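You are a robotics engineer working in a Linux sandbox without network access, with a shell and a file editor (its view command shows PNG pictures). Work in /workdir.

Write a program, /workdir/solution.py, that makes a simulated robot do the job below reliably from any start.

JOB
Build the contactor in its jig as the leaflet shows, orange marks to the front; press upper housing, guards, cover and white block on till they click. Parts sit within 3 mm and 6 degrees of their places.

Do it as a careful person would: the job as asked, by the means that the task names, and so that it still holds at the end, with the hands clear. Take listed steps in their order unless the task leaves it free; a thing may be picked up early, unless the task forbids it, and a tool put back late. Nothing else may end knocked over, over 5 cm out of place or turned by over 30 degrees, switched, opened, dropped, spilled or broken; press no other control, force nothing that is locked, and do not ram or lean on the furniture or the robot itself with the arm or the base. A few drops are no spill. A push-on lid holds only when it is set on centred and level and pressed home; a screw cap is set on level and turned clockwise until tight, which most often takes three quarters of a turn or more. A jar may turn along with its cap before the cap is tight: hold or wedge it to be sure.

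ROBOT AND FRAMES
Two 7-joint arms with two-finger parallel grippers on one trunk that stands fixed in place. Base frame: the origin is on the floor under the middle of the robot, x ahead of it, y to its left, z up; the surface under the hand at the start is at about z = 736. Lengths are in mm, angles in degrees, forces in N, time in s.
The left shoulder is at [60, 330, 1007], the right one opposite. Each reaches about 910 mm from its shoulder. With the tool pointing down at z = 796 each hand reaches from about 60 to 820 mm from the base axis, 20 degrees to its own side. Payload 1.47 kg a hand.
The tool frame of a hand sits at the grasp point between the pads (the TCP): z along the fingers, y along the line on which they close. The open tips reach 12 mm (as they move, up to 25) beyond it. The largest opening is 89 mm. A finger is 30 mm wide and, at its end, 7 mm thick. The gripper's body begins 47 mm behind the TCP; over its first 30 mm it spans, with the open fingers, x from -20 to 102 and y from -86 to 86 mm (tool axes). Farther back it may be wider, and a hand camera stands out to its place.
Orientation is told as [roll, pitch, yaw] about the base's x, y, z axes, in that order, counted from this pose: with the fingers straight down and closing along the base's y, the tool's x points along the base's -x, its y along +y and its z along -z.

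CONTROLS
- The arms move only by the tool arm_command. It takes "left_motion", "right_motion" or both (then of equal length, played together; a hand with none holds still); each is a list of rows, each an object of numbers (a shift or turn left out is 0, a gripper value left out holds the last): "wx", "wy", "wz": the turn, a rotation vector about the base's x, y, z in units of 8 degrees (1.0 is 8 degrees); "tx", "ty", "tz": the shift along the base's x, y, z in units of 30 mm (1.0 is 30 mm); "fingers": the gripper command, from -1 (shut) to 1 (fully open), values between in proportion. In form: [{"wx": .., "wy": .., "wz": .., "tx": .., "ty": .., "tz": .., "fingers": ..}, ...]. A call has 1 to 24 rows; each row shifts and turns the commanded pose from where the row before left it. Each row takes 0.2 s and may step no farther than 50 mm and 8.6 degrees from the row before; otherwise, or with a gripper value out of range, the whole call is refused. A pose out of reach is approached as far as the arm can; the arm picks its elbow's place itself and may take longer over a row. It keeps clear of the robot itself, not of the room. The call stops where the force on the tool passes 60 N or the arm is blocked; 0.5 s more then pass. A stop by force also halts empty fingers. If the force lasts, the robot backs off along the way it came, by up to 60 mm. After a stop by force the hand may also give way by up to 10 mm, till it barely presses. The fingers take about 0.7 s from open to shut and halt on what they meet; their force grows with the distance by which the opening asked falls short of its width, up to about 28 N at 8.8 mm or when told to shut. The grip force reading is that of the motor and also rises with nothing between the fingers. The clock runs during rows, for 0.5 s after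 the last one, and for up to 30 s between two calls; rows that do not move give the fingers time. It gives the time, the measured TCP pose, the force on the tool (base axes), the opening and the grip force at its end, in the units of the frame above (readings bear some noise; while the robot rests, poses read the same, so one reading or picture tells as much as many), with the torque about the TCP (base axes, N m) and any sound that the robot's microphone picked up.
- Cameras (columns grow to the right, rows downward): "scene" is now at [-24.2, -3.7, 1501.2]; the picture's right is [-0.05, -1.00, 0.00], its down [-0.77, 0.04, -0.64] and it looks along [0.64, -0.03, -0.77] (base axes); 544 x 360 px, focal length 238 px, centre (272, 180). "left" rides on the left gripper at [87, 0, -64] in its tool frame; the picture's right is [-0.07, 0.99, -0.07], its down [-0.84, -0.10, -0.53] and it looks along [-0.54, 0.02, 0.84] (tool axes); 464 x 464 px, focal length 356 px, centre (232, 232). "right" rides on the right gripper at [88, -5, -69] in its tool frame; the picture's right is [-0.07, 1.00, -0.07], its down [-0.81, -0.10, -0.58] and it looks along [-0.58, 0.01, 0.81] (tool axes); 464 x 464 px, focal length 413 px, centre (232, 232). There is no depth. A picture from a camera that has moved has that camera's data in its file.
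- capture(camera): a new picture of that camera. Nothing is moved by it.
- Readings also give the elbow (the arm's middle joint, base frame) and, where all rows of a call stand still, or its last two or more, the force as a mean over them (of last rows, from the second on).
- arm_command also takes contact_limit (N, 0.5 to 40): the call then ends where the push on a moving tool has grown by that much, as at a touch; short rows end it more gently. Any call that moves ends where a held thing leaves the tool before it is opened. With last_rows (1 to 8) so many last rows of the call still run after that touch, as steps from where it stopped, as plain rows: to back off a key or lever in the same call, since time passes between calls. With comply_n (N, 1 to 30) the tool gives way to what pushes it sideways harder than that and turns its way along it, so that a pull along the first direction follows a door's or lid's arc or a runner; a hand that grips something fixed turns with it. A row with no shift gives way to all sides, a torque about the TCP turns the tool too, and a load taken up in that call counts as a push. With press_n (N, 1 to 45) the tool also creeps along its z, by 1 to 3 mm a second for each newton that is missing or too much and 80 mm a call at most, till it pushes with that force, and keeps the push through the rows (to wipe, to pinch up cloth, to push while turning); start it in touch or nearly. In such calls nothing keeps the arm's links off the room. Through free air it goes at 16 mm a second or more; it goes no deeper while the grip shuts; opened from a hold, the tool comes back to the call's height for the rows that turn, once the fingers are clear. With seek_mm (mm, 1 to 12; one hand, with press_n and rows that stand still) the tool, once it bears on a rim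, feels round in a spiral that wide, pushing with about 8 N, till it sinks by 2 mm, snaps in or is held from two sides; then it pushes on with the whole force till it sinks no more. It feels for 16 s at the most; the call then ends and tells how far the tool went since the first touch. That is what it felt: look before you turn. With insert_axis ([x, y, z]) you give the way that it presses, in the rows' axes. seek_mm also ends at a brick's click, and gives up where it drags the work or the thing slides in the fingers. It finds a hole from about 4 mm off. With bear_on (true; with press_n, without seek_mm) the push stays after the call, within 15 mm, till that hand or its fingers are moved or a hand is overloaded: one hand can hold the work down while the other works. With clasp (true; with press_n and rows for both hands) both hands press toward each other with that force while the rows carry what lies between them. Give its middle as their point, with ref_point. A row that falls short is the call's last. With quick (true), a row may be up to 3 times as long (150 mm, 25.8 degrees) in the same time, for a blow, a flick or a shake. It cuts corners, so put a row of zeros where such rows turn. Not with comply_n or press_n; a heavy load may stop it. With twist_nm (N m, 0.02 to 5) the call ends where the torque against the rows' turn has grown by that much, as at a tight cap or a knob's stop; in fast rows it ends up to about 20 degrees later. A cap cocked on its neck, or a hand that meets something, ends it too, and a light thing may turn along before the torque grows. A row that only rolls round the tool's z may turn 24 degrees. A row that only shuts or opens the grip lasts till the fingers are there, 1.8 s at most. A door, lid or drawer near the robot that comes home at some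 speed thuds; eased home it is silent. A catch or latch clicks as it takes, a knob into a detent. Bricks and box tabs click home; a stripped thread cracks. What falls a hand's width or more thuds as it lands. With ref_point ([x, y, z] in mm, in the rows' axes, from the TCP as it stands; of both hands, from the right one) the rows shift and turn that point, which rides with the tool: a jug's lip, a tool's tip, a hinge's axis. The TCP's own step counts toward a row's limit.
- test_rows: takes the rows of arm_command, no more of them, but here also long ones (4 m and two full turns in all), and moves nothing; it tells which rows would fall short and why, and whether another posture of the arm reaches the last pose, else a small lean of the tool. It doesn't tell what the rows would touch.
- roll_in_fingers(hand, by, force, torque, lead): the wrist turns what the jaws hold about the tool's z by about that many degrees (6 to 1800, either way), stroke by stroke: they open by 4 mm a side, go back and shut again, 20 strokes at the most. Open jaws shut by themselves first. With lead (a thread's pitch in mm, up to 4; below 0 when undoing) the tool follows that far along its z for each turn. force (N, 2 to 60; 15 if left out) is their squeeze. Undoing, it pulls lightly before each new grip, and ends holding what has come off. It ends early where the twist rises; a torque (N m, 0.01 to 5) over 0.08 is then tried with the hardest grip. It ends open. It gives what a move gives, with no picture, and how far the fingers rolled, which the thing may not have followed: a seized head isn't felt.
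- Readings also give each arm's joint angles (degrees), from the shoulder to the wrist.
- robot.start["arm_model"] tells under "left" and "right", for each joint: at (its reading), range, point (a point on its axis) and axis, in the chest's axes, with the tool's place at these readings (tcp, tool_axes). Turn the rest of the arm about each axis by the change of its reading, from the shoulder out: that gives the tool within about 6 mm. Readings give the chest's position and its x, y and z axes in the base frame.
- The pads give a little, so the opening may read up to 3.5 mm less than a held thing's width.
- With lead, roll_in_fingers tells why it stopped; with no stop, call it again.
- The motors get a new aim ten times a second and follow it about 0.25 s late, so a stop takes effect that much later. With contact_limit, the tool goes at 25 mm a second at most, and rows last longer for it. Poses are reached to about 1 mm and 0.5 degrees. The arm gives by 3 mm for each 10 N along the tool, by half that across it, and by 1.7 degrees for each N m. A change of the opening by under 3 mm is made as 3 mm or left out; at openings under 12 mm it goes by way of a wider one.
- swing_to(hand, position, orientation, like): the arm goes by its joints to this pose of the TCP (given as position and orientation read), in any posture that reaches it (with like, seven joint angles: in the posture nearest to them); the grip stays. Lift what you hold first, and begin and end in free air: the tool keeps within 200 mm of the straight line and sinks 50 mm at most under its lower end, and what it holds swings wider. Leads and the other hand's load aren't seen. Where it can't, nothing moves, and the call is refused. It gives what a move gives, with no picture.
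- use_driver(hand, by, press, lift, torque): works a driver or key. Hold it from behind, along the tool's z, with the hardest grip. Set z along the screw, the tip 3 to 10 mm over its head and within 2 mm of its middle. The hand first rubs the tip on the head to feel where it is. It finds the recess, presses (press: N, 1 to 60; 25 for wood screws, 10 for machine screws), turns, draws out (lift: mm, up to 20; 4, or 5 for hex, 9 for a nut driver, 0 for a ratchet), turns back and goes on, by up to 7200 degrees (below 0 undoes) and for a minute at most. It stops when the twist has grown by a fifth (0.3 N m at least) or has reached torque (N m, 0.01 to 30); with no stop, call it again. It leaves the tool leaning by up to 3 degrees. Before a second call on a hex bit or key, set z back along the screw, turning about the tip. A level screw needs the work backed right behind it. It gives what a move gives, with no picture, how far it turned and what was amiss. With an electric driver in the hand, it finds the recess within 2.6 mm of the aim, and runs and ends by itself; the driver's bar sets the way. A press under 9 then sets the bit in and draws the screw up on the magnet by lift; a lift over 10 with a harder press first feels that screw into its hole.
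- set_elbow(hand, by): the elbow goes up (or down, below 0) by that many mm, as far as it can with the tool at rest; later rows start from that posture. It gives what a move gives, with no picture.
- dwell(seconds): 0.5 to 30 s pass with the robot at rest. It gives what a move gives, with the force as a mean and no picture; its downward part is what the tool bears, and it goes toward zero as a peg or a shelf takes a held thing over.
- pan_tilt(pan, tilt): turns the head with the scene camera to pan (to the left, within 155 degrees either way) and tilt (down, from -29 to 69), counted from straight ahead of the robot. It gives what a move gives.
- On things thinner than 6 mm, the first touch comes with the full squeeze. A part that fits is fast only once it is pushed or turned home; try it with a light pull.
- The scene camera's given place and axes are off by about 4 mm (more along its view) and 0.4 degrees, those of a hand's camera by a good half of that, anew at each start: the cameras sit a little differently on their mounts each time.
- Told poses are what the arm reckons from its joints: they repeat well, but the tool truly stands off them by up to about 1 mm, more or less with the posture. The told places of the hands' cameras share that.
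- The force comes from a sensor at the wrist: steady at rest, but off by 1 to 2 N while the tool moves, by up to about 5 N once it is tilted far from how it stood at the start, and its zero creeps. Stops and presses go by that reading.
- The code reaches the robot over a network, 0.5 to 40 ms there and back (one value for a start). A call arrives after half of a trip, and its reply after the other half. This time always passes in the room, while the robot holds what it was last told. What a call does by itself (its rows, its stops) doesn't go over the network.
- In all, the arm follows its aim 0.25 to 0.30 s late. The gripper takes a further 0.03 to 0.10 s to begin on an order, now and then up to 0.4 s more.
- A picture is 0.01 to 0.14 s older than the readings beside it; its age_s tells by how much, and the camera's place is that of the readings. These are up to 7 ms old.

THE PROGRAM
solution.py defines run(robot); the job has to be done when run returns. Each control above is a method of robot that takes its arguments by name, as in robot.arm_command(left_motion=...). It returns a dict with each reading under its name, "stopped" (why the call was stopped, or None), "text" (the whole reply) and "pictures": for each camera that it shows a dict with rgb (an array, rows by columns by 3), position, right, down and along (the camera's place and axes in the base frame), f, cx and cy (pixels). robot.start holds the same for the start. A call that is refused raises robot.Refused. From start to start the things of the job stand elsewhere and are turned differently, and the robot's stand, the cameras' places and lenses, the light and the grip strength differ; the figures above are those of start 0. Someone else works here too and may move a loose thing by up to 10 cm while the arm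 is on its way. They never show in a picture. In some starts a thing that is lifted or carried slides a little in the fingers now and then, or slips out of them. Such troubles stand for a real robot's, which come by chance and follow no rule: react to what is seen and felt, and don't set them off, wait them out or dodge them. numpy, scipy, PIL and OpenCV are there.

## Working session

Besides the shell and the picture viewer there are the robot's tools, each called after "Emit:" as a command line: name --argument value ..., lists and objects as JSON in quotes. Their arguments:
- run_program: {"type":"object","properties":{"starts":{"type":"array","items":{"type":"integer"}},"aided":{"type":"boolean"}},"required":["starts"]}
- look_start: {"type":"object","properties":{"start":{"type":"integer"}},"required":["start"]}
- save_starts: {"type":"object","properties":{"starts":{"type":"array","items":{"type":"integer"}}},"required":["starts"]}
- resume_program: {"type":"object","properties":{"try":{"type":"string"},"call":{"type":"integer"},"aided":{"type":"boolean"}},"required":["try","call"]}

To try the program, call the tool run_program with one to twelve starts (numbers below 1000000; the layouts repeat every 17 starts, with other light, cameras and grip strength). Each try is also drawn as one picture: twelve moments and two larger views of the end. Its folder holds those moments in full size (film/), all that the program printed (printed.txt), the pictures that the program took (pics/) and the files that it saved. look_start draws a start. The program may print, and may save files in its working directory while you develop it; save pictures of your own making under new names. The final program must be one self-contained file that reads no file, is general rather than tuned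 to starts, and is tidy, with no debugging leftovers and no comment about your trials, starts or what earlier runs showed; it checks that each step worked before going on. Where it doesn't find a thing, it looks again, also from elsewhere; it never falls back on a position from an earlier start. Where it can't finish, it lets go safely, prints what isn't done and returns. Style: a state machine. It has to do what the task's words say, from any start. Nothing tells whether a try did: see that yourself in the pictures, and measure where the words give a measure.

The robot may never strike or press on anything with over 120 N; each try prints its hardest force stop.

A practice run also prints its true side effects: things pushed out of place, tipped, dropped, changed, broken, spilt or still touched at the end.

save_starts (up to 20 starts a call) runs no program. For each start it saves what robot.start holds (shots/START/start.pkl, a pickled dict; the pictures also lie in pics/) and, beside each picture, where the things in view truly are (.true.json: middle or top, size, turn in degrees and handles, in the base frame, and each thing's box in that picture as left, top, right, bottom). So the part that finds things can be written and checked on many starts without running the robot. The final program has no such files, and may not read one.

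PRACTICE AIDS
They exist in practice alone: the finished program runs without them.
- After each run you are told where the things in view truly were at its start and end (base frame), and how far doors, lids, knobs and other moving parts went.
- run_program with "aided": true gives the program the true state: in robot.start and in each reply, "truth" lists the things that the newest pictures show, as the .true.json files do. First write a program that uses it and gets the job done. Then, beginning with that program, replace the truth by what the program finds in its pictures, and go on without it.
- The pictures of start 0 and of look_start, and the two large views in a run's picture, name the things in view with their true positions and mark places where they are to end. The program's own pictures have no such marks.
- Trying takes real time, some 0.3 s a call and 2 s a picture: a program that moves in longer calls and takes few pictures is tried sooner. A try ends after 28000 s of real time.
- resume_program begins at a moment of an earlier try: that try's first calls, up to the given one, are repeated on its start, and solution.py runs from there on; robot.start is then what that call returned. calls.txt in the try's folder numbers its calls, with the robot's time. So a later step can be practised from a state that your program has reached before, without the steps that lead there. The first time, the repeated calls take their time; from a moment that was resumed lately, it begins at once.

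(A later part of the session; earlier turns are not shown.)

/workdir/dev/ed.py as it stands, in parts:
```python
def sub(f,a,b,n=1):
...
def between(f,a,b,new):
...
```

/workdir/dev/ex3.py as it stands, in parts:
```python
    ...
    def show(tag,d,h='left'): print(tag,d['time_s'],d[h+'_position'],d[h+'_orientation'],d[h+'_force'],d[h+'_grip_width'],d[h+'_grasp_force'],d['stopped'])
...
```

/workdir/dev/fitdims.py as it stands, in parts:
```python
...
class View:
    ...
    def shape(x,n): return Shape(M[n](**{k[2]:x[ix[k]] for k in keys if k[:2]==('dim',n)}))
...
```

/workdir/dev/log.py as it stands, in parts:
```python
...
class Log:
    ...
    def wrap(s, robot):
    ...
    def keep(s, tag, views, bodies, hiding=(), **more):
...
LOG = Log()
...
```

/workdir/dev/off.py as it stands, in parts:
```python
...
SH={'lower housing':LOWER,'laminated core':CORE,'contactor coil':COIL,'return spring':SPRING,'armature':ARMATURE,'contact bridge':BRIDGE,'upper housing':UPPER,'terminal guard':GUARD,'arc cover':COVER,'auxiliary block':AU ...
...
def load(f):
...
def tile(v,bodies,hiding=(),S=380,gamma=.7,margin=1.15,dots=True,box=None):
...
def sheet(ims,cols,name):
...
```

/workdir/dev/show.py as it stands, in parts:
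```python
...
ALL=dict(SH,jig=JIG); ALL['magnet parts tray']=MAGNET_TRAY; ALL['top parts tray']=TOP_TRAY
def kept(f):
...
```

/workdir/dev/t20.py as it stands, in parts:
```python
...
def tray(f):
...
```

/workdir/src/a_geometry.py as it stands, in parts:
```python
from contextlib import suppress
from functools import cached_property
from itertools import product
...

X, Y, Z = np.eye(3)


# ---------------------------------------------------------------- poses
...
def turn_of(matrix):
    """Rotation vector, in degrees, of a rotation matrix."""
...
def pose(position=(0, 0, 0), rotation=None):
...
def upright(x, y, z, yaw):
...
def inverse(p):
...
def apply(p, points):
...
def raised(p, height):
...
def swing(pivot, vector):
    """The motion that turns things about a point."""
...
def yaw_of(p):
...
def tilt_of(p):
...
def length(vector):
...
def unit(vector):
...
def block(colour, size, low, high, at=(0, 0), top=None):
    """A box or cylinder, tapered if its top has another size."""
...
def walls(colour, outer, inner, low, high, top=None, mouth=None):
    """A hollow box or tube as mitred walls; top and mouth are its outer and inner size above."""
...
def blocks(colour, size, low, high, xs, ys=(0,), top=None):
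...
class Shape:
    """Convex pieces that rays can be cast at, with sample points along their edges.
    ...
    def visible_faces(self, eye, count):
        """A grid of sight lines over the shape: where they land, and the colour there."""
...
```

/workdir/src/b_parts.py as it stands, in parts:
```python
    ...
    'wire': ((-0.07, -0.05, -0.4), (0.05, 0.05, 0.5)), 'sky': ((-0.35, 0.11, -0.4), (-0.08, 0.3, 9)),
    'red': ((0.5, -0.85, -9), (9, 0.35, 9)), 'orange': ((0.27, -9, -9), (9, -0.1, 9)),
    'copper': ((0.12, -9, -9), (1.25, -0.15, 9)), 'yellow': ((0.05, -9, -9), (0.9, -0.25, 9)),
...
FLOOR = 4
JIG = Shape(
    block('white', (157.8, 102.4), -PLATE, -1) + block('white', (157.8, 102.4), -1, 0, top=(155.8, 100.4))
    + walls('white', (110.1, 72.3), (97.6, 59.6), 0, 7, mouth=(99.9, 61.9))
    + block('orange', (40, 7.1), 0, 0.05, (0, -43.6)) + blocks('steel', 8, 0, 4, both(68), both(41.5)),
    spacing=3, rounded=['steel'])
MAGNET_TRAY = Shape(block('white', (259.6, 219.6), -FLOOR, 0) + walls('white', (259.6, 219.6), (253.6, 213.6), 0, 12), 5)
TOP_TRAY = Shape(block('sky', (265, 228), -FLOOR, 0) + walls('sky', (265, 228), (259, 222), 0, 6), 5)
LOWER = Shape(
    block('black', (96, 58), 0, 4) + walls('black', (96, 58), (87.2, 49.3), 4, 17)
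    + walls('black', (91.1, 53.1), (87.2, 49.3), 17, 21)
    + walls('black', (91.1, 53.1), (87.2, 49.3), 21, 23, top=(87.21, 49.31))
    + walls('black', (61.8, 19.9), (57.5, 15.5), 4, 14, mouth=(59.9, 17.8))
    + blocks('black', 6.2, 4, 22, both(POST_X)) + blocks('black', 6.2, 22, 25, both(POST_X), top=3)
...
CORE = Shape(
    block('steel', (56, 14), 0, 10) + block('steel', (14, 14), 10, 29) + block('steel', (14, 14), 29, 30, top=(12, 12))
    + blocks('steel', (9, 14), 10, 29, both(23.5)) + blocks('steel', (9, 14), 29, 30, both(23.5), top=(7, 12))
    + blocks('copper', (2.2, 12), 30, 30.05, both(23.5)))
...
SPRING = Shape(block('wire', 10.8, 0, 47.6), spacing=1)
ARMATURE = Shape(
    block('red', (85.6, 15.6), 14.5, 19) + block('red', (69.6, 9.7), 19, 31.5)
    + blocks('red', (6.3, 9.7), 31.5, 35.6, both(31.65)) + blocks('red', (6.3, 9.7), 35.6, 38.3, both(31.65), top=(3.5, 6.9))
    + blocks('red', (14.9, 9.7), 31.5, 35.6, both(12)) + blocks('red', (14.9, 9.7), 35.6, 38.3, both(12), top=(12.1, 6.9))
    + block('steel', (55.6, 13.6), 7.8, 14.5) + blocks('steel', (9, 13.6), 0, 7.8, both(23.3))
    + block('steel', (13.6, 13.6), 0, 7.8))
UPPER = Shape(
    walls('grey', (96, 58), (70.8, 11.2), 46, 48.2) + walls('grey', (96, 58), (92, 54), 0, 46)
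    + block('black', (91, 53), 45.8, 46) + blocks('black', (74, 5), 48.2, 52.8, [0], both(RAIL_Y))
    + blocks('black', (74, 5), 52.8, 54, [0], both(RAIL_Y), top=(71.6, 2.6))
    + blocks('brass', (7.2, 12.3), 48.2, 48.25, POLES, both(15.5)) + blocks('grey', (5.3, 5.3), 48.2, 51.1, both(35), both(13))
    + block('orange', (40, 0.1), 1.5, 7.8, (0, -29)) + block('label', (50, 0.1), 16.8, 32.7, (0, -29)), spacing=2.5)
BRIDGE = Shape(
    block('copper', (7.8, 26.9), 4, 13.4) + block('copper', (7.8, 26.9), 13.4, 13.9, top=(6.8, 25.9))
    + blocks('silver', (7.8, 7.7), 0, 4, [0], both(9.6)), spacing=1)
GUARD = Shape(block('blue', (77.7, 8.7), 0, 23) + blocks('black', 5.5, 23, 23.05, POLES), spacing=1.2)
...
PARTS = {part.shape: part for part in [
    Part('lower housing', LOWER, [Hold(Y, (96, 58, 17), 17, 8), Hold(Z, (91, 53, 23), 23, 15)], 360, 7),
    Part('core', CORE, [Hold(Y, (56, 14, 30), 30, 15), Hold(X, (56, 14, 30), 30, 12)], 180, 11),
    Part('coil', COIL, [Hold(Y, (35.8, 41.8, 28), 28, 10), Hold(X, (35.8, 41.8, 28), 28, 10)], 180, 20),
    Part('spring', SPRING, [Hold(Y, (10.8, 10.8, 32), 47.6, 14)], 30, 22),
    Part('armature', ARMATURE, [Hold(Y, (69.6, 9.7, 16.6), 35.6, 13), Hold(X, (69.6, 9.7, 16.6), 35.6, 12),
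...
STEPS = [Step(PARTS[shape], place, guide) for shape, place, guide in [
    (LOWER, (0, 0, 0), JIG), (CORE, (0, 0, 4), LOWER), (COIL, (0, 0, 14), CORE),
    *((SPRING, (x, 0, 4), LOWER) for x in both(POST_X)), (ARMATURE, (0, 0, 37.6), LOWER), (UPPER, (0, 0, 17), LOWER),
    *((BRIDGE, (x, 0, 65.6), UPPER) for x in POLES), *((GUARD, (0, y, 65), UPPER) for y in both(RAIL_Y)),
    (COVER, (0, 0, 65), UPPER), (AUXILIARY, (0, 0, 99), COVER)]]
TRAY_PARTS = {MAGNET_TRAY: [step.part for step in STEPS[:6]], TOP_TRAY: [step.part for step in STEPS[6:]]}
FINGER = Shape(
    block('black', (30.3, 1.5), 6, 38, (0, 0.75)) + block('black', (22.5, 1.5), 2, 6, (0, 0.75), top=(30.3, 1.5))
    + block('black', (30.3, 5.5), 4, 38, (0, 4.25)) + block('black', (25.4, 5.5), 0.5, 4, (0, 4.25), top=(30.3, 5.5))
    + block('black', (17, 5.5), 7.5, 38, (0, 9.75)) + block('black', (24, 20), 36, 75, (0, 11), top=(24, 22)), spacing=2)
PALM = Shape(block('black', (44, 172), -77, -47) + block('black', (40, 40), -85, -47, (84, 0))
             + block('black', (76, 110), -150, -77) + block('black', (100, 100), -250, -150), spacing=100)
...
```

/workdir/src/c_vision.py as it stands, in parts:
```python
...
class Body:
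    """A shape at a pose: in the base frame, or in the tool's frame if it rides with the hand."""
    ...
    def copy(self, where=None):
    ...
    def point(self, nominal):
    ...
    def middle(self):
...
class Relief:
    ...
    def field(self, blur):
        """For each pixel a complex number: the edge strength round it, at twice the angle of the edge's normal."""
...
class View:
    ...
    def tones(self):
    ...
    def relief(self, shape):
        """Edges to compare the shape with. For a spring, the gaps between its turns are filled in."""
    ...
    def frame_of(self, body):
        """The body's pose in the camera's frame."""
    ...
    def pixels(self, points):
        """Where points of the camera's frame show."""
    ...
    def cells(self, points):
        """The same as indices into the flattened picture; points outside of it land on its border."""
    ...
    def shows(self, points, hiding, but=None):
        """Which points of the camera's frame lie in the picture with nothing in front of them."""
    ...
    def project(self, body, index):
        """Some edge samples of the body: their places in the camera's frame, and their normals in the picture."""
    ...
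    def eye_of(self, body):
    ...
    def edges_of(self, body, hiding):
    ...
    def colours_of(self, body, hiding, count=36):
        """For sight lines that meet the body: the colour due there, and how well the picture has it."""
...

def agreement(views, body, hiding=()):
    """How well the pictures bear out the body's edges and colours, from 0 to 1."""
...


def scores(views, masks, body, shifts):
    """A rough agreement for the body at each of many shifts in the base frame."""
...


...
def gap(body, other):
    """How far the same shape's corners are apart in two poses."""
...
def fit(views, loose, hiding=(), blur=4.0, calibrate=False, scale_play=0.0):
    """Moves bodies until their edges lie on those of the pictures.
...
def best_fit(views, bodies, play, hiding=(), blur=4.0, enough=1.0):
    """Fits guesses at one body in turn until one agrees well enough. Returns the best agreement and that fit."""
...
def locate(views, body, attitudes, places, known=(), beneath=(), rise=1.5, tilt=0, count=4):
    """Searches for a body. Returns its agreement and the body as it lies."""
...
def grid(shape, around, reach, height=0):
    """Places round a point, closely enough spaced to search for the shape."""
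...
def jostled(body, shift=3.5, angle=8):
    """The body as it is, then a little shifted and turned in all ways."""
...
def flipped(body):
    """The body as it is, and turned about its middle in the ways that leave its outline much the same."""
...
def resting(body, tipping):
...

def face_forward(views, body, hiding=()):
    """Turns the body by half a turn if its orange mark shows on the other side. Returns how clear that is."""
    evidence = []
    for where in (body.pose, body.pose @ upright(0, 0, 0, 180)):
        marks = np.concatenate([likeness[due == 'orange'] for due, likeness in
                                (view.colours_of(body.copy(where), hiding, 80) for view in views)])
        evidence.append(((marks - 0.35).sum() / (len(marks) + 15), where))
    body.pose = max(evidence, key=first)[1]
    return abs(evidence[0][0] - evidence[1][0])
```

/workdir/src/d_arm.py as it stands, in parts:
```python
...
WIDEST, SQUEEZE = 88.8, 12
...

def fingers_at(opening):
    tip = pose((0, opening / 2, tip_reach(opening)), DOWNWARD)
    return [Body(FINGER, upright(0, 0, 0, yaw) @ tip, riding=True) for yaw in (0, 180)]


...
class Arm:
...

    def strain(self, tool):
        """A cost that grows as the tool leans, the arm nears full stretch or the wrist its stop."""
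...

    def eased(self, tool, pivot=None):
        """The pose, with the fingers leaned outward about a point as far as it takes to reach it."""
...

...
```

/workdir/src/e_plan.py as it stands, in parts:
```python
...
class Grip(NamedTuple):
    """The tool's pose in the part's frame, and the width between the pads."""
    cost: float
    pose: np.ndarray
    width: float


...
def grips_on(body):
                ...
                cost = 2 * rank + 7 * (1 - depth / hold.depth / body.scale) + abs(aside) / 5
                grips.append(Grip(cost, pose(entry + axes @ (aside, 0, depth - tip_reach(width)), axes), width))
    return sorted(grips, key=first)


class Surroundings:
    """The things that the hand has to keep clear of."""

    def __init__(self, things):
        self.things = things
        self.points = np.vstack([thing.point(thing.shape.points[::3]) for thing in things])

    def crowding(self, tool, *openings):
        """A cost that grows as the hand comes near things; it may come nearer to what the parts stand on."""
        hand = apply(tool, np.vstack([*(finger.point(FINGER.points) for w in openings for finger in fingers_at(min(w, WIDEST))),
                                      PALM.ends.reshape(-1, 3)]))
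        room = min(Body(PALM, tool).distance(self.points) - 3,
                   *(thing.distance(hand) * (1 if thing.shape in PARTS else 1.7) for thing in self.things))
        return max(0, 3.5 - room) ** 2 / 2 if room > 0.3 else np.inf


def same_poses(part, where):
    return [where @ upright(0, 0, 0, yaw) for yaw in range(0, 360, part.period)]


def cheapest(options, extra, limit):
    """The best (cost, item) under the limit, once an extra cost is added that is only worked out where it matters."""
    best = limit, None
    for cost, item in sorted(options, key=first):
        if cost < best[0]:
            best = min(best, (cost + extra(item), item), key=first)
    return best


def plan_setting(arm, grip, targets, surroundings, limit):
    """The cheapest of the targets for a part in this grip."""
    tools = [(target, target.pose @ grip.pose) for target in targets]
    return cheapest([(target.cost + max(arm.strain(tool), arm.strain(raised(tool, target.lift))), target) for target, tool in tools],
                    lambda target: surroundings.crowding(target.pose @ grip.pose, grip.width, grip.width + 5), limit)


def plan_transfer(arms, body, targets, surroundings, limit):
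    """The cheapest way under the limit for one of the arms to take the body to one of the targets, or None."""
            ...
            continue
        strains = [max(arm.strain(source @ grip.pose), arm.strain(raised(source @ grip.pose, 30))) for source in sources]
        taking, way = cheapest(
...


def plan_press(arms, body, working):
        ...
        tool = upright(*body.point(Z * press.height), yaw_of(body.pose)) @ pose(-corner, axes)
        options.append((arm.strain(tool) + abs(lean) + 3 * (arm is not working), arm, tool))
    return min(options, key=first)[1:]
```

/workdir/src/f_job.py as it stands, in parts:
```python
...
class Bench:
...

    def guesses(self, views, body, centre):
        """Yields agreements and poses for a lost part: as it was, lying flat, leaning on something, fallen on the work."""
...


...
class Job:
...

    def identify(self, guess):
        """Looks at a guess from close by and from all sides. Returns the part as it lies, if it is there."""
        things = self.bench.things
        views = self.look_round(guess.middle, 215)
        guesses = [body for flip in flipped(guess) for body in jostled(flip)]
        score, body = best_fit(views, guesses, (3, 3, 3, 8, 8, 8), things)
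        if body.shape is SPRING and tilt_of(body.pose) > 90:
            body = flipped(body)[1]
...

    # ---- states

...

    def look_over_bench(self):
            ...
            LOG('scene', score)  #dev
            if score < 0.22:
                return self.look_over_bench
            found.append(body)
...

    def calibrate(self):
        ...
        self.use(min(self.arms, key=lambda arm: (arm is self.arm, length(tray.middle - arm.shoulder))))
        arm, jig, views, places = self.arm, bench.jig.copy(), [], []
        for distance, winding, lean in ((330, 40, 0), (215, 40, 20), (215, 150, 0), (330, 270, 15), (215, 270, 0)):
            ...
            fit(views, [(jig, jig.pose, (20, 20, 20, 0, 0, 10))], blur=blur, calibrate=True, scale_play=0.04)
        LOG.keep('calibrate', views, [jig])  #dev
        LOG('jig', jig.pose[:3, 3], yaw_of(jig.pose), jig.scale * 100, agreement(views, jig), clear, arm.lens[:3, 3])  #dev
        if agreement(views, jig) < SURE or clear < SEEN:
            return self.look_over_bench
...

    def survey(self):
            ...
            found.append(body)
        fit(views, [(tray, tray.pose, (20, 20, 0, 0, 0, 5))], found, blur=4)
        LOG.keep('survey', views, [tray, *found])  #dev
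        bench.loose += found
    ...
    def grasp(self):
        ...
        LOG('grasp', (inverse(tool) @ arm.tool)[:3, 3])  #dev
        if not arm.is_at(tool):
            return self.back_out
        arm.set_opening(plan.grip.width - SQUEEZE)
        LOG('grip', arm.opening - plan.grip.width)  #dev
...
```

View /workdir/view/a.png

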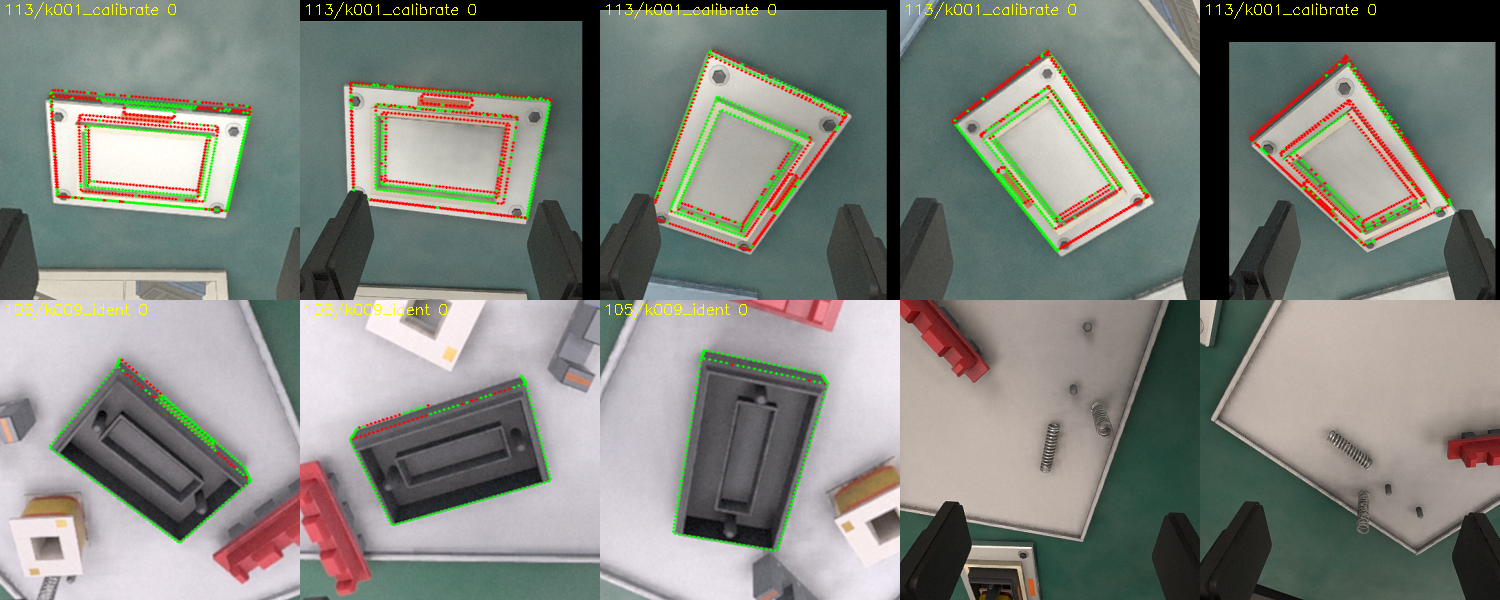

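```bash
cd /workdir && cat > dev/t21.py <<'E'
exec(open('/workdir/dev/show.py').read())
ims=[]
# top-down mosaics of the magnet tray floor
for r in (103,105,110,118):
    vs,B,H,d=kept(sorted(glob.glob('runs/013_start%d/k*survey.pkl'%r))[-1]); t=B[0]
    g=np.stack(np.meshgrid(np.linspace(-140,140,350),np.linspace(140,-140,350),0),-1).reshape(-1,3)
    v=vs[1]; uv=v.pixels(apply(v.frame_of(t),g*t.scale)).reshape(350,350,2).astype(np.float32)
    ims.append(np.ascontiguousarray(cv2.remap(v.raw,uv,None,cv2.INTER_CUBIC)[...,::-1]))
for f in sorted(glob.glob('runs/013_start111/k*close.pkl')):
    vs,B,H,d=kept(f)
    if d['step']==6:
        ims+=[tile(v,B,H,S=350,dots=False,margin=1.6) for v in vs]
        for w in (B[0].pose,B[0].pose@upright(0,0,0,180)):
            print([(int((c=='orange').sum()),round(float(l[c=='orange'].sum()),1)) for c,l in (v.colours_of(B[0].copy(w),H,80) for v in vs)])
        break
for f in sorted(glob.glob('runs/013_start110/k*hover.pkl')):
    vs,B,H,d=kept(f)
    if d['step']==1: ims+=[cv2.resize(vs[0].raw[...,::-1],(350,350))]; break
vs,B,H,d=kept(sorted(glob.glob('runs/013_start118/k*ident.pkl'))[0]); ims.append(cv2.resize(vs[1].raw[250:370,230:350,::-1],(350,350),interpolation=cv2.INTER_CUBIC))
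sheet(ims,4,'a.png')
E
python dev/t21.py; grep -h -E '^(survey|close).*housing' runs/01[23]*/log.txt | grep -E ' -?1[78][0-9]\.[0-9]+ tilt' | cut -c1-100
```

```text
[(52, 1.2), (0, 0.0)]
[(0, 0.0), (0, 0.0)]
survey 0.84 lower housing [653.0, -327.0, 756.0] err [-0.5  0.   0.4] -179.76 tilt 0.00 0
survey 0.67 upper housing [587.0, 299.0, 770.0] err [-0.6  0.1  0.8] -179.48 tilt 0.00 0
survey 0.60 upper housing [629.0, 128.0, 771.0] err [ 0.1 -0.1  0.9] -179.60 tilt 0.00 0
survey 0.77 lower housing [599.0, -321.0, 757.0] err [-0.6  0.  -0.1] -179.74 tilt 0.00 0
close 0.90 lower housing [622.0, -290.0, 757.0] err [-0.3 -0.7 -7.1] 179.66 tilt 179.87 0
survey 0.79 lower housing [663.0, 313.0, 750.0] err [0.1 0.2 0. ] -179.54 tilt 0.00 0
close 0.83 lower housing [638.0, 329.0, 750.0] err [-1.1 -0.2 -6.6] 179.91 tilt 179.82 0
survey 0.65 upper housing [483.0, 194.0, 777.0] err [0.4 0.  0.5] -179.82 tilt 0.00 0
survey 0.61 upper housing [497.0, 170.0, 769.0] err [-0.1  0.  -0.3] -179.47 tilt 0.00 0
survey 0.79 lower housing [496.0, -374.0, 755.0] err [-0.3  0.7 -0.7] -179.54 tilt 0.00 0
survey 0.73 upper housing [545.0, 325.0, 762.0] err [ 0.4 -0.7  1.5] 179.90 tilt 0.00 0
survey 0.67 upper housing [714.0, -164.0, 766.0] err [-0.5 -1.  -0.2] 179.68 tilt 0.00 0
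survey 0.82 lower housing [666.0, 369.0, 751.0] err [-0.8 -0.8  0.4] 179.87 tilt 0.00 0
survey 0.64 upper housing [540.0, 253.0, 775.0] err [1.2 1.2 0.7] 179.69 tilt 0.00 0
survey 0.63 upper housing [546.0, 236.0, 779.0] err [0.2 0.2 0.6] -179.72 tilt 0.00 0
survey 0.76 lower housing [575.0, -296.0, 765.0] err [0.5 0.2 0.3] -179.59 tilt 0.00 0
survey 0.78 lower housing [639.0, 360.0, 748.0] err [0.6 0.2 0.3] -179.84 tilt 0.00 0
survey 0.73 upper housing [678.0, 166.0, 777.0] err [ 0.5  0.1 -0.3] -179.68 tilt 0.00 0
```

View /workdir/view/a.png

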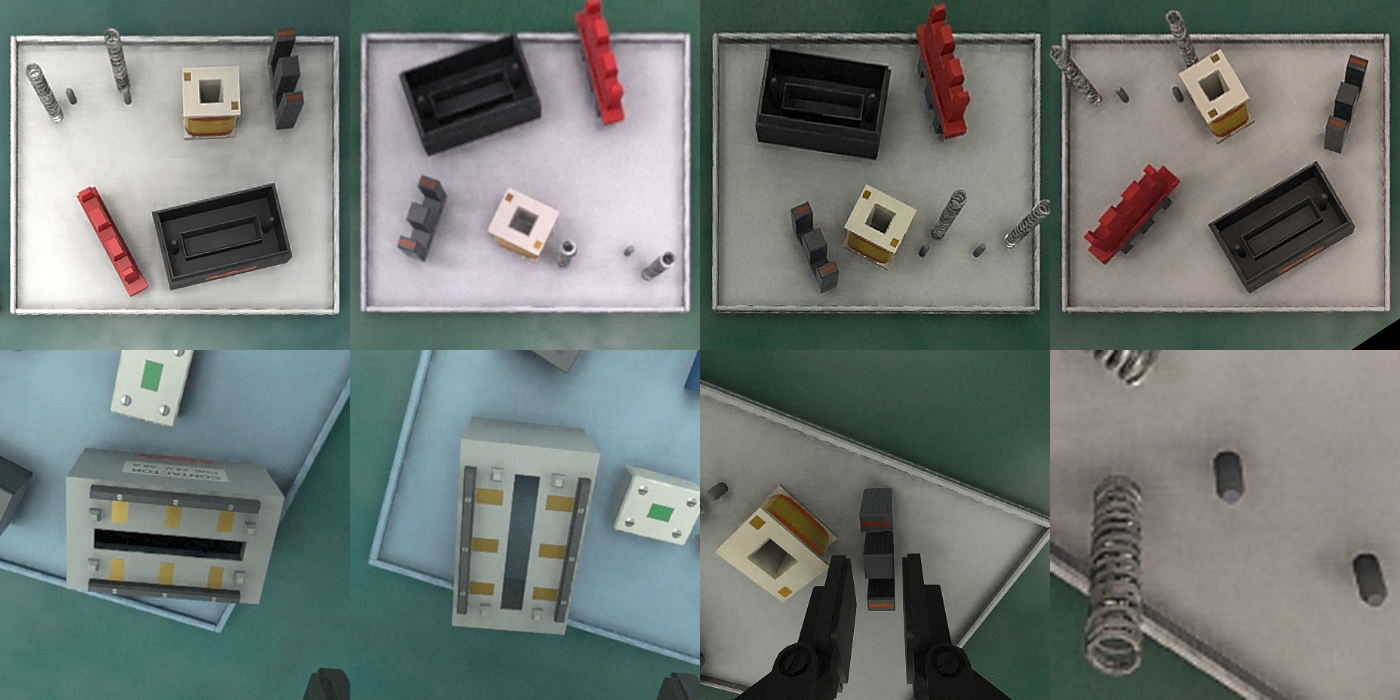

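```bash
cd /workdir && cat > dev/t22.py <<'E'
exec(open('/workdir/dev/show.py').read())
N={v:k for k,v in ALL.items()}
MARK={LOWER:((0,-29,11.3),(18,0,0),(0,0,2),-Y),UPPER:((0,-29,4.6),(18,0,0),(0,0,2),-Y)}
def contrast(v,b,H):
    c,u,w,n=map(np.array,MARK[b.shape]); eye=v.eye_of(b); face=unit(eye-c)@n
    px=face*6.5*v.focal/length(eye-c)
    if px<.5: return None
    P=np.array([c+u*s+w*t for s in np.linspace(-1,1,15) for t in (-1,0,1)])
    p=apply(v.frame_of(b),P*b.scale); sh=v.shows(p,H,b)
    if sh.sum()<10: return None
    pts,col=b.shape.visible_faces(eye,20); q=apply(v.frame_of(b),pts[col==b.shape.colour]*b.scale); q=q[v.shows(q,H,b)]
    T=v.tones.reshape(-1,3)
    return px,*(np.median(T[v.cells(p[sh])],0)-np.median(T[v.cells(q)],0))[:2],np.median(T[v.cells(p[sh])],0)[0]
def one(f):
    vs,B,H,d=kept(f); out=[]
    for b in B:
        if b.shape in MARK and tilt_of(b.pose)<5:
            t=[x for v in vs for x in v.truth if x['name']==N[b.shape]]
            if not t or t[0]['tilt']>3 or length(b.middle-t[0]['centre'])>4: continue
            if abs(wrap(yaw_of(b.pose)-t[0]['yaw']))>90: b.pose=b.pose@upright(0,0,0,180)
            for k,w in enumerate((b.pose,b.pose@upright(0,0,0,180))):
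                for v in vs:
                    c=contrast(v,b.copy(w),[x for x in B+H if x is not b])
                    if c: out.append((b.shape is UPPER,k,*c))
    return out
if __name__=='__main__':
    from multiprocessing import Pool
    F=[f for t in ('survey','close','inspect') for f in glob.glob('runs/01[23]*/k*%s.pkl'%t)]
    A=np.array(sum(Pool(2).map(one,F),[]))
    for u in (0,1):
        for k in (0,1):
            for lo,hi in ((.5,1.5),(1.5,3),(3,99)):
                a=A[(A[:,0]==u)&(A[:,1]==k)&(A[:,2]>lo)&(A[:,2]<=hi)]
                if len(a): print('LU'[u],'TF'[k],lo,len(a),'red',np.percentile(a[:,3],[0,10,50,100]),'blue',np.percentile(a[:,4],[0,50,100]),'abs',np.percentile(a[:,5],[0,50,100]))
    PEG=Shape(block('steel',6,0,10),spacing=.7)
    for f in sorted(glob.glob('runs/013*/k004_survey.pkl'))[:8]:
        vs,B,H,d=kept(f); t=B[0]; K=B[1:]; o=[]
        for _ in range(2):
            sc,b=locate(vs,Body(PEG,np.eye(4),t.scale),[np.eye(4)],grid(PEG,t.pose[:3,3],130),K,[t],rise=3)
            if b: K.append(b); o+=['%.2f'%sc,apply(inverse(t.pose),b.pose[:3,3]).round(1),(apply(inverse(t.pose),b.pose[:3,3])/t.scale).round(1)[:2]]
        print('%.2f'%t.scale,*o)
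E
python dev/t22.py; grep -A6 '===== 1 core' runs/013_start110/log.txt | grep '^plan' | head -4
```

```text
L T 0.5 5 red [0.18 0.2  0.25 0.33] blue [-0.09 -0.08 -0.04] abs [0.19 0.27 0.33]
L T 1.5 10 red [0.31 0.32 0.38 0.59] blue [-0.35 -0.14 -0.07] abs [0.32 0.36 0.59]
L T 3 9 red [0.47 0.5  0.54 0.6 ] blue [-0.44 -0.29 -0.18] abs [0.47 0.54 0.6 ]
L F 0.5 3 red [-0.01 -0.01 -0.01 -0.01] blue [-0.02 -0.01 -0.01] abs [-0.   -0.    0.01]
L F 1.5 10 red [-0.03 -0.02 -0.01 -0.01] blue [-0.01 -0.    0.  ] abs [-0.04 -0.01  0.01]
L F 3 26 red [-0.06 -0.03 -0.    0.02] blue [-0.12 -0.05  0.01] abs [-0.09 -0.    0.03]
U T 0.5 6 red [0.08 0.09 0.11 0.31] blue [-0.02  0.03  0.06] abs [0.07 0.11 0.31]
U T 1.5 3 red [0.23 0.26 0.39 0.39] blue [-0.08 -0.05 -0.  ] abs [0.24 0.39 0.39]
U T 3 10 red [0.35 0.37 0.45 0.57] blue [-0.23 -0.12  0.05] abs [0.34 0.43 0.57]
U F 0.5 4 red [-0.14 -0.13 -0.11 -0.09] blue [0.07 0.1  0.12] abs [-0.15 -0.12 -0.11]
U F 1.5 6 red [-0.12 -0.1  -0.07 -0.02] blue [-0.03  0.05  0.07] abs [-0.12 -0.1  -0.01]
U F 3 39 red [-0.11 -0.08 -0.03 -0.02] blue [-0.03 -0.01  0.1 ] abs [-0.12 -0.05 -0.02]
1.00 0.73 [-81.7  59.8  -0.2] [-81.6  59.6] 0.71 [-37.8  59.9  -0.3] [-37.7  59.7]
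0.97 0.76 [ 79.9 -60.4  -0.7] [ 82.3 -62.2] 0.60 [ 37.1 -60.4  -0.7] [ 38.2 -62.2]
0.99 0.77 [-81.1  59.8  -0.8] [-82.3  60.6] 0.65 [-38.   59.8  -0.6] [-38.5  60.7]
0.99 0.67 [ 37.5 -61.1  -0.7] [ 37.9 -61.7] 0.71 [ 80.7 -61.1  -1.7] [ 81.6 -61.8]
0.97 0.71 [ 78.8 -60.9  -0.5] [ 81.4 -63. ] 0.67 [ 36.6 -60.7  -0.8] [ 37.8 -62.7]
0.96 0.76 [-78.7  58.7  -2.3] [-82.2  61.3] 0.73 [-36.2  58.6  -1.8] [-37.8  61.2]
0.98 0.79 [-81.   60.   -1.4] [-82.9  61.3] 0.42 [ 86.4 -14.4   0.4] [ 88.3 -14.8]
0.97 0.78 [ 38.2 -59.6  -0.8] [ 39.2 -61.1] 0.76 [ 81.  -59.6  -1.7] [ 83.1 -61.1]
plan 3.1 grip 0.0 right 13.54 20.54 [-0.1  0.  -1.   2.2  0.  39.8] True
plan 3.3 grip 0.0 right 13.54 20.54 [-0.1  0.  -1.   2.2  0.  39.8] True
plan 3.1 grip 0.0 right 13.54 20.54 [ 0.1  0.  -1.  -2.2  0.  39.8] True
plan 3.0 grip 0.0 right 13.54 20.54 [ 0.1  0.  -1.  -2.2  0.  39.8] True
```

```bash
cd /workdir && python - <<'E'
exec(open('/workdir/dev/ed.py').read())
f='src/b_parts.py'
sub(f,"'orange': ((0.27, -9, -9), (9, -0.1, 9))","'orange': ((0.12, -9, -9), (9, 0.1, 9))")
sub(f,"""MAGNET_TRAY = Shape(block('white', (259.6, 219.6), -FLOOR, 0) + walls('white', (259.6, 219.6), (253.6, 213.6), 0, 12), 5)""",
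"""MAGNET_TRAY = Shape(
    block('white', (259.6, 219.6), -FLOOR, 0) + walls('white', (259.6, 219.6), (253.6, 213.6), 0, 12)
    + blocks('steel', 6, 0, 10, (38, 82), [-61.3]), spacing=5)""")
sub(f,"(259, 222), 0, 6), 5)","(259, 222), 0, 6), spacing=5)")
f='src/c_vision.py'
between(f,"def agreement(","def scores(",'''def compare(views, body, hiding):
    """The shares of the body's edges and of its colours that the pictures bear out, and how much edge is due."""
    edges, colours = np.array([0, 5.0]), np.array([0, 20.0])
    for view in views:
        index, weight = view.edges_of(body, hiding)
        points, normals = view.project(body, index)
        response = view.relief(body.shape).field(0.8).flat[view.cells(points)] * (normals @ (1, -1j)) ** 2
        edges += weight @ np.clip(2 * response.real, -1, 1), weight.sum()
        likeness = view.colours_of(body, hiding)[1]
        colours += likeness.sum(), len(likeness)
    return edges[0] / edges[1], colours[0] / colours[1], edges[1]


def agreement(views, body, hiding=()):
    """How well the pictures bear out the body, from 0 to 1."""
    edges, colours, _ = compare(views, body, hiding)
    return edges * colours


def evidence(views, body, hiding=()):
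    """To choose among poses with the same outline: each edge that shows counts for a pose, each missing one against it."""
    edges, colours, amount = compare(views, body, hiding)
    return (edges - 0.4) * colours * amount


''')
between(f,"def face_forward(",None,'''def face_forward(views, body, hiding=()):
    """Turns the body by half a turn if its orange mark shows on the other side. Returns how clear that is."""
    sides = []
    for where in (body.pose, body.pose @ HALF_TURN):
        marks = np.concatenate([likeness[due == 'orange'] for due, likeness in
                                (view.colours_of(body.copy(where), hiding, 80) for view in views)])
        sides.append(((marks - 0.3).sum() / (len(marks) + 30), where))
    body.pose = max(sides, key=first)[1]
    return abs(sides[0][0] - sides[1][0])


def gauge(views, jig):
    """Refines the jig's pose and size, and the seat of the camera, from pictures taken all round the jig."""
    for _ in range(2):
        for view in views:
            seen = locate([view], jig, [pose(rotation=jig.pose[:3, :3])], grid(JIG, jig.pose[:3, 3], 30), rise=20, count=2)[1]
            view.slack = (jig.pose - (seen or jig).pose)[:3, 3]
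        for blur in (4.5, 1.5):
            fit(views, [(jig, jig.pose, (20, 20, 20, 0, 0, 10))], blur=blur, calibrate=True, scale_play=0.04)
        face_forward(views, jig)
''')
sub('src/a_geometry.py',"X, Y, Z = np.eye(3)\n","X, Y, Z = np.eye(3)\nHALF_TURN = np.diag([-1.0, -1, 1, 1])\n")
sub('src/a_geometry.py',"import cached_property","import cache, cached_property")
sub('src/d_arm.py',"def fingers_at(","@cache\ndef fingers_at(")
f='src/e_plan.py'
sub(f,'''    """The tool's pose in the part's frame, and the width between the pads."""
    cost: float
    pose: np.ndarray
    width: float
''','''    """The tool's pose in the part's frame, the width between the pads, and how deep they reach."""
    cost: float
    pose: np.ndarray
    width: float
    depth: float
''')
sub(f,"axes), width))","axes), width, depth))")
between(f,"class Surroundings","def same_poses",'''class Surroundings:
    """The things that the hand has to keep clear of."""

    def __init__(self, things):
        self.things = things
        self.points = np.vstack([thing.point(thing.shape.points[::3]) for thing in things])
        self.corners = np.unique(np.vstack([Z, *(thing.corners for thing in things if thing.shape in PARTS)]), axis=0)

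    def distances(self, tool, openings):
        """Yields the hand's distances from things; those from what the parts stand on count for more."""
        fingers = [finger.copy(tool @ finger.pose) for opening in openings for finger in fingers_at(min(opening, WIDEST))]
        palm = Body(PALM, tool)
        hand = np.vstack([*(finger.point(FINGER.points) for finger in fingers), palm.corners])
        for thing in self.things:
            yield thing.distance(hand) * (1 if thing.shape in PARTS else 1.7)
        yield palm.distance(self.points) - 3
        for finger in fingers:
            yield finger.distance(self.corners)

    def crowding(self, tool, *openings):
        """A cost that grows as the hand comes near things."""
        room = 3.5
        for distance in self.distances(tool, openings):
            room = min(room, distance)
            if room < 0.3:
                return np.inf
        return (3.5 - room) ** 2 / 2


''')
between(f,"def plan_setting(","def plan_transfer(",'''def plan_setting(arm, grip, targets, surroundings, limit):
    """The cheapest of the targets for a part in this grip."""
    tools = [(target, target.pose @ grip.pose) for target in targets if target.cost < limit]
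    options = [(target.cost + arm.strain(tool, target.lift), target) for target, tool in tools if tool[2, 2] < -0.3]
    return cheapest(options, lambda target: surroundings.crowding(target.pose @ grip.pose, grip.width, grip.width + 5), limit)


''')
sub(f,"strains = [max(arm.strain(source @ grip.pose), arm.strain(raised(source @ grip.pose, 30))) for source in sources]","strains = [arm.strain(source @ grip.pose, 30) for source in sources]")
f='src/d_arm.py'
between(f,"    def strain(","    def eased(",'''    def strain(self, tool, lift):
        """A cost that grows as the tool leans, the wrist nears its stop, or the arm, there or lifted, its full stretch."""
        lean, unwound = 180 - tilt_of(tool), 180 - abs(self.winding(tool) - 180)
        outward = unit(tool[:2, 2]) @ unit((tool[:3, 3] - self.shoulder)[:2])
        if unwound < 12 or lean > 71 or lean > 36 and (outward < 0.4 or unwound < 90):
            return np.inf
        spare = min(self.spare_reach(tool), self.spare_reach(raised(tool, lift)))
        if not 2 < spare < 380:
            return np.inf
        return lean / 20 + (max(0, lean - 55) / 10) ** 2 + (max(0, 16 - spare) / 5) ** 2 + (max(0, 55 - unwound) / 20) ** 2

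''')
sub('src/e_plan.py',"arm.strain(tool) + abs(lean)","arm.strain(tool, 22) + abs(lean)")
f='src/f_job.py'
between(f,"        arm, jig, views, places = self.arm","        LOG.keep('calibrate'",'''        arm, jig, views = self.arm, bench.jig, []
        for distance, winding, lean in ((330, 40, 0), (215, 40, 20), (215, 150, 0), (330, 270, 15), (215, 270, 0)):
            views.append(self.look_at(jig.middle, distance, winding, lean, opening=75))
            score, jig = locate(views[-1:], jig, [pose(rotation=jig.pose[:3, :3])], grid(JIG, jig.pose[:3, 3], 50), rise=20, count=2)
            if score < 0.2:
                return self.look_over_bench
        arm.cast = np.median([view.cast for view in views], 0)
        gauge(views, jig)
        clear = face_forward(views, jig)
''')
sub(f,"if agreement(views, jig) < SURE or clear < SEEN:","if agreement(views, jig) < 0.65 or clear < 0.3:")
sub(f,"            if score < 0.22:\n","            if score < 0.22 or found and length(body.middle - found[-1].middle) > 420:\n")
sub(f,"""        fit(views, [(tray, tray.pose, (20, 20, 0, 0, 0, 5))], found, blur=4)
""","""        if len(found) < len(TRAY_PARTS[tray.shape]) / 2:
            return self.look_over_bench
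        fit(views, [(tray, tray.pose, (20, 20, 0, 0, 0, 5))], found, blur=4)
        tray.pose = max(tray.pose, tray.pose @ HALF_TURN, key=lambda where: evidence(views, tray.copy(where), found))
""")
sub(f,"""        if not arm.is_at(tool):
            return self.back_out
""","""        if not arm.is_at(raised(tool, np.clip((arm.tool - tool)[2, 3], 0, max(0, plan.grip.depth - 9)))):
            return self.back_out
""")
between(f,"    def identify(","    # ---- states",'''    def identify(self, guess):
        """Looks at a guess from close by and from all sides. Returns the part as it lies, if it is there."""
        views = self.look_round(guess.middle, 215)
        LOG.keep('ident', views, [guess], self.bench.things, built=len(self.bench.built))  #dev
        return self.bench.recognise(views, guess)

''')
sub(f,"    def guesses(self",'''    def clearance(self, body):
        """How far the body is above the table, the trays or the jig."""
        return (body.corners - self.grounded(body.corners))[:, 2].min()

    def settled(self, body):
        """The body, laid exactly on its face if it is about there. Of a spring's like poses, the one with its y level."""
        if body.shape is SPRING:
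            axis = body.pose[:3, 2] * np.copysign(1, body.pose[2, 2])
            across = unit(np.cross(Z, axis) + 1e-6 * Y)
            body = body.copy(pose(body.middle - axis * SPRING.middle[2] * body.scale, np.column_stack([np.cross(across, axis), across, axis])))
        face = max(*body.pose[:3, :3].T, *-body.pose[:3, :3].T, key=lambda axis: axis[2])
        flat = body.copy(swing(body.middle, np.degrees(np.cross(face, Z))) @ body.pose)
        is_flat = gap(body, flat) < 2 and abs(self.clearance(flat)) < 2.5
        return flat.copy(raised(flat.pose, -self.clearance(flat))) if is_flat else body

    def recognise(self, views, guess):
        """Tells which way up and round a guessed part lies. Returns it, or None if it is not there."""
        fits = [best_fit(views, jostled(flip), (3, 3, 3, 8, 8, 8), self.things, enough=0.7) for flip in flipped(guess)]
        LOG('  flips', *('%.2f/%.0f/%.0f' % (s, evidence(views, b, self.things), self.clearance(b)) for s, b in fits))  #dev
        bodies = [body for score, body in fits if score > 0.4 and self.clearance(body) > -3.5 and
                  all(length(thing.middle - body.middle) > 6 for thing in self.things if thing.shape is body.shape)]
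        if not bodies:
            return None
        body = max(bodies, key=lambda body: evidence(views, body, self.things))
        if PARTS[body.shape].period == 360:
            face_forward(views, body, self.things)
        LOG.body('IDENT', body)  #dev
        return self.settled(body)

    def guesses(self''')
E
cat > dev/t11.py <<'E'
exec(open('/workdir/dev/off.py').read())
LAY=pickle.load(open('dev/layouts.pkl','rb')); LOG=lambda *a:0
def mk(h):
    a=Arm.__new__(Arm); a.hand=h; a.side=1 if h=='left' else -1; a.shoulder=np.array([60,330*a.side,1007.]); return a
def job(n):
    J,s,T,fl=LAY[n]; k=Job.__new__(Job); k.arms=[mk('left'),mk('right')]; k.arm=None; j=k.bench=Bench(); j.scale=s; j.jig=Body(JIG,J,s); fl=j.floor
    j.trays=[Body(MAGNET_TRAY if 'mag' in t['name'] else TOP_TRAY,upright(*t['centre'][:2],fl,t['yaw']),s) for t in T if 'parts tray' in t['name']]
    j.loose=[Body(SH[t['name']],upright(*t['centre'][:2],fl,t['yaw']),s) for t in T if t['name'] in SH]
    return k,j
def desc(p):
    g=p.grip.pose
    return '%s%s%.0f%s/%.0f/%.0f'%(p.arm.hand[0],'Xyz'[abs(g[:3,1]).argmax()],180-tilt_of(p.body.pose@g),'' if p.target.is_seat and tilt_of(p.body.pose)<1 else '>%.0f d%.0f'%(180-tilt_of(p.target.pose@g),p.grip.depth),p.grip.cost,p.cost-p.grip.cost)
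def one(n):
    k,j=job(n); o=[]; t0=time.time(); rng=np.random.default_rng(n); which=eval(sys.argv[2]) if len(sys.argv)>2 else None
    for i,st in enumerate(STEPS):
        B=[b for b in j.loose if b.shape is st.part.shape]
        if B:
            if which and i in which:
                b=B[0]; B=[b]; tp=TIPPINGS[rng.integers(1,6)] if b.shape not in (SPRING,BRIDGE) else Y*90
                if b.shape in(CORE,GUARD,ARMATURE): tp=X*90
                b.pose=pose((*b.middle[:2],j.floor))@upright(0,0,0,yaw_of(b.pose))@resting(b,tp); o.append('| '+st.part.name[:5]+str(tp.astype(int)[:2]))
            elif which: j.loose.remove(B[0]); j.built.append(Body(st.part.shape,j.seat,j.scale)); continue
            try:
                for _ in range(5):
                    k.make_plan(B); o.append(desc(k.plan))
                    if k.plan.target.is_seat: break
                    k.body.pose=k.plan.target.pose
                j.loose.remove(k.body)
            except Stuck: o.append('STUCK'); j.loose.remove(B[0])
        j.built.append(Body(st.part.shape,j.seat,j.scale))
    return '%2d '%n+' '.join(o)+' %.0fs'%(time.time()-t0)
if __name__=='__main__' and sys.argv[0].endswith('t11.py'):
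    from multiprocessing import Pool
    for x in Pool(2).imap(one,sorted(LAY)[:int(sys.argv[1])]): print(x,flush=True)
E
cat > dev/t23.py <<'E'
exec(open('/workdir/dev/show.py').read())
def one(f):
    vs,(j,),H,d=kept(f); a0=agreement(vs,j); old=j.copy(); vs[0].arm.lens=np.eye(4); j.scale=.97; t0=time.time()
    j.pose=pose((3,-3,-5))@j.pose@HALF_TURN
    gauge(vs,j)
    return f.split('start')[1][:8]+' %.2f>%.2f %.2f'%(a0,agreement(vs,j),face_forward(vs,j))+str((j.pose-old.pose)[:3,3].round(1))+'%.1f'%(100*(j.scale-old.scale))
if __name__=='__main__':
    from multiprocessing import Pool
    print(*Pool(2).map(one,sorted(glob.glob('runs/013_start11[346]/k*calibrate.pkl'))),sep='\n')
E
./build.sh; python dev/t23.py; timeout 500 python dev/t11.py 8 '[3]'
```

```text
1692 solution.py
113/k001 0.51>0.90 0.93[ 1.9 -2.6  7.9]-0.3
113/k002 0.90>0.90 0.93[-0.  0. -0.]0.0
113/k004 0.92>0.92 0.93[ 0. -0. -0.]0.0
114/k001 0.91>0.91 0.93[-0. -0. -0.]0.0
114/k003 0.77>0.77 0.93[-0. -0. -0.]-0.0
116/k001 0.90>0.90 0.90[-0. -0. -0.]0.0
116/k003 0.71>0.57 0.79[-1.  -0.7 -1.9]0.8
 0 | sprin[ 0 90] ly0>0 d7/6/22 ly35>55 d5/5/5 15s
 1 | sprin[ 0 90] ly25>65 d4/5/8 4s
 2 | sprin[ 0 90] ry20>70 d9/4/9 ry0/0/0 9s
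 3 | sprin[ 0 90] STUCK 8s
 4 | sprin[ 0 90] ly0>0 d4/6/21 ly25>65 d4/5/7 16s
 5 | sprin[ 0 90] STUCK 9s
 6 | sprin[ 0 90] STUCK 10s
 7 | sprin[ 0 90] ry10>10 d4/7/24 ry20>70 d9/4/7 ry10/1/1 18s
```

```bash
cd /workdir && python dev/show.py 280 5 1 '013_start116/k003' '013_start114/k003' && python - <<'E'
exec(open('/workdir/dev/show.py').read())
for r in (116,114,117):
    vs,(j,),H,d=kept(glob.glob('runs/013_start%d/k003*'%r)[0])
    print([tuple(np.round(compare([v],j,[])[:2],2).tolist()) for v in vs],vs[0].arm.cast,vs[0].arm.lens[:3,3],turn_of(vs[0].arm.lens[:3,:3]))
E
grep -h '^jig' runs/013_start11[46]/log.txt
```

```text
[(0.86, 0.43), (0.94, 0.94), (0.96, 0.93), (0.93, 0.65), (0.94, 0.81)] [ 0.06 -0.13] [ 2.17 -0.24 -2.15] [ 0.24  0.21 -0.19]
[(0.87, 0.42), (0.93, 0.97), (0.95, 0.94), (0.94, 0.82), (0.96, 0.93)] [ 0.01 -0.11] [-1.74  1.15  0.74] [-0.07 -0.04  0.06]
[(0.9, 0.94), (0.95, 0.95), (0.96, 0.94), (0.95, 0.97), (0.94, 0.96)] [0.15 0.01] [-0.08  3.23 -0.6 ] [0.21 0.11 0.13]
jig [590.7  20.8 759.5] -84.84 97.51 0.91 0.89 [-2.1  1.2 -2.1]
jig [590.5  20.  759.5] -84.98 97.46 0.76 0.89 [-1.7  1.2  0.7]
jig [632.9   0.7 742.7] -85.57 95.39 0.82 0.88 [-0.2  1.  -0.9]
jig [632.9   1.  742.6] -85.57 95.25 0.80 0.86 [ 2.2 -0.2 -2.1]
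```

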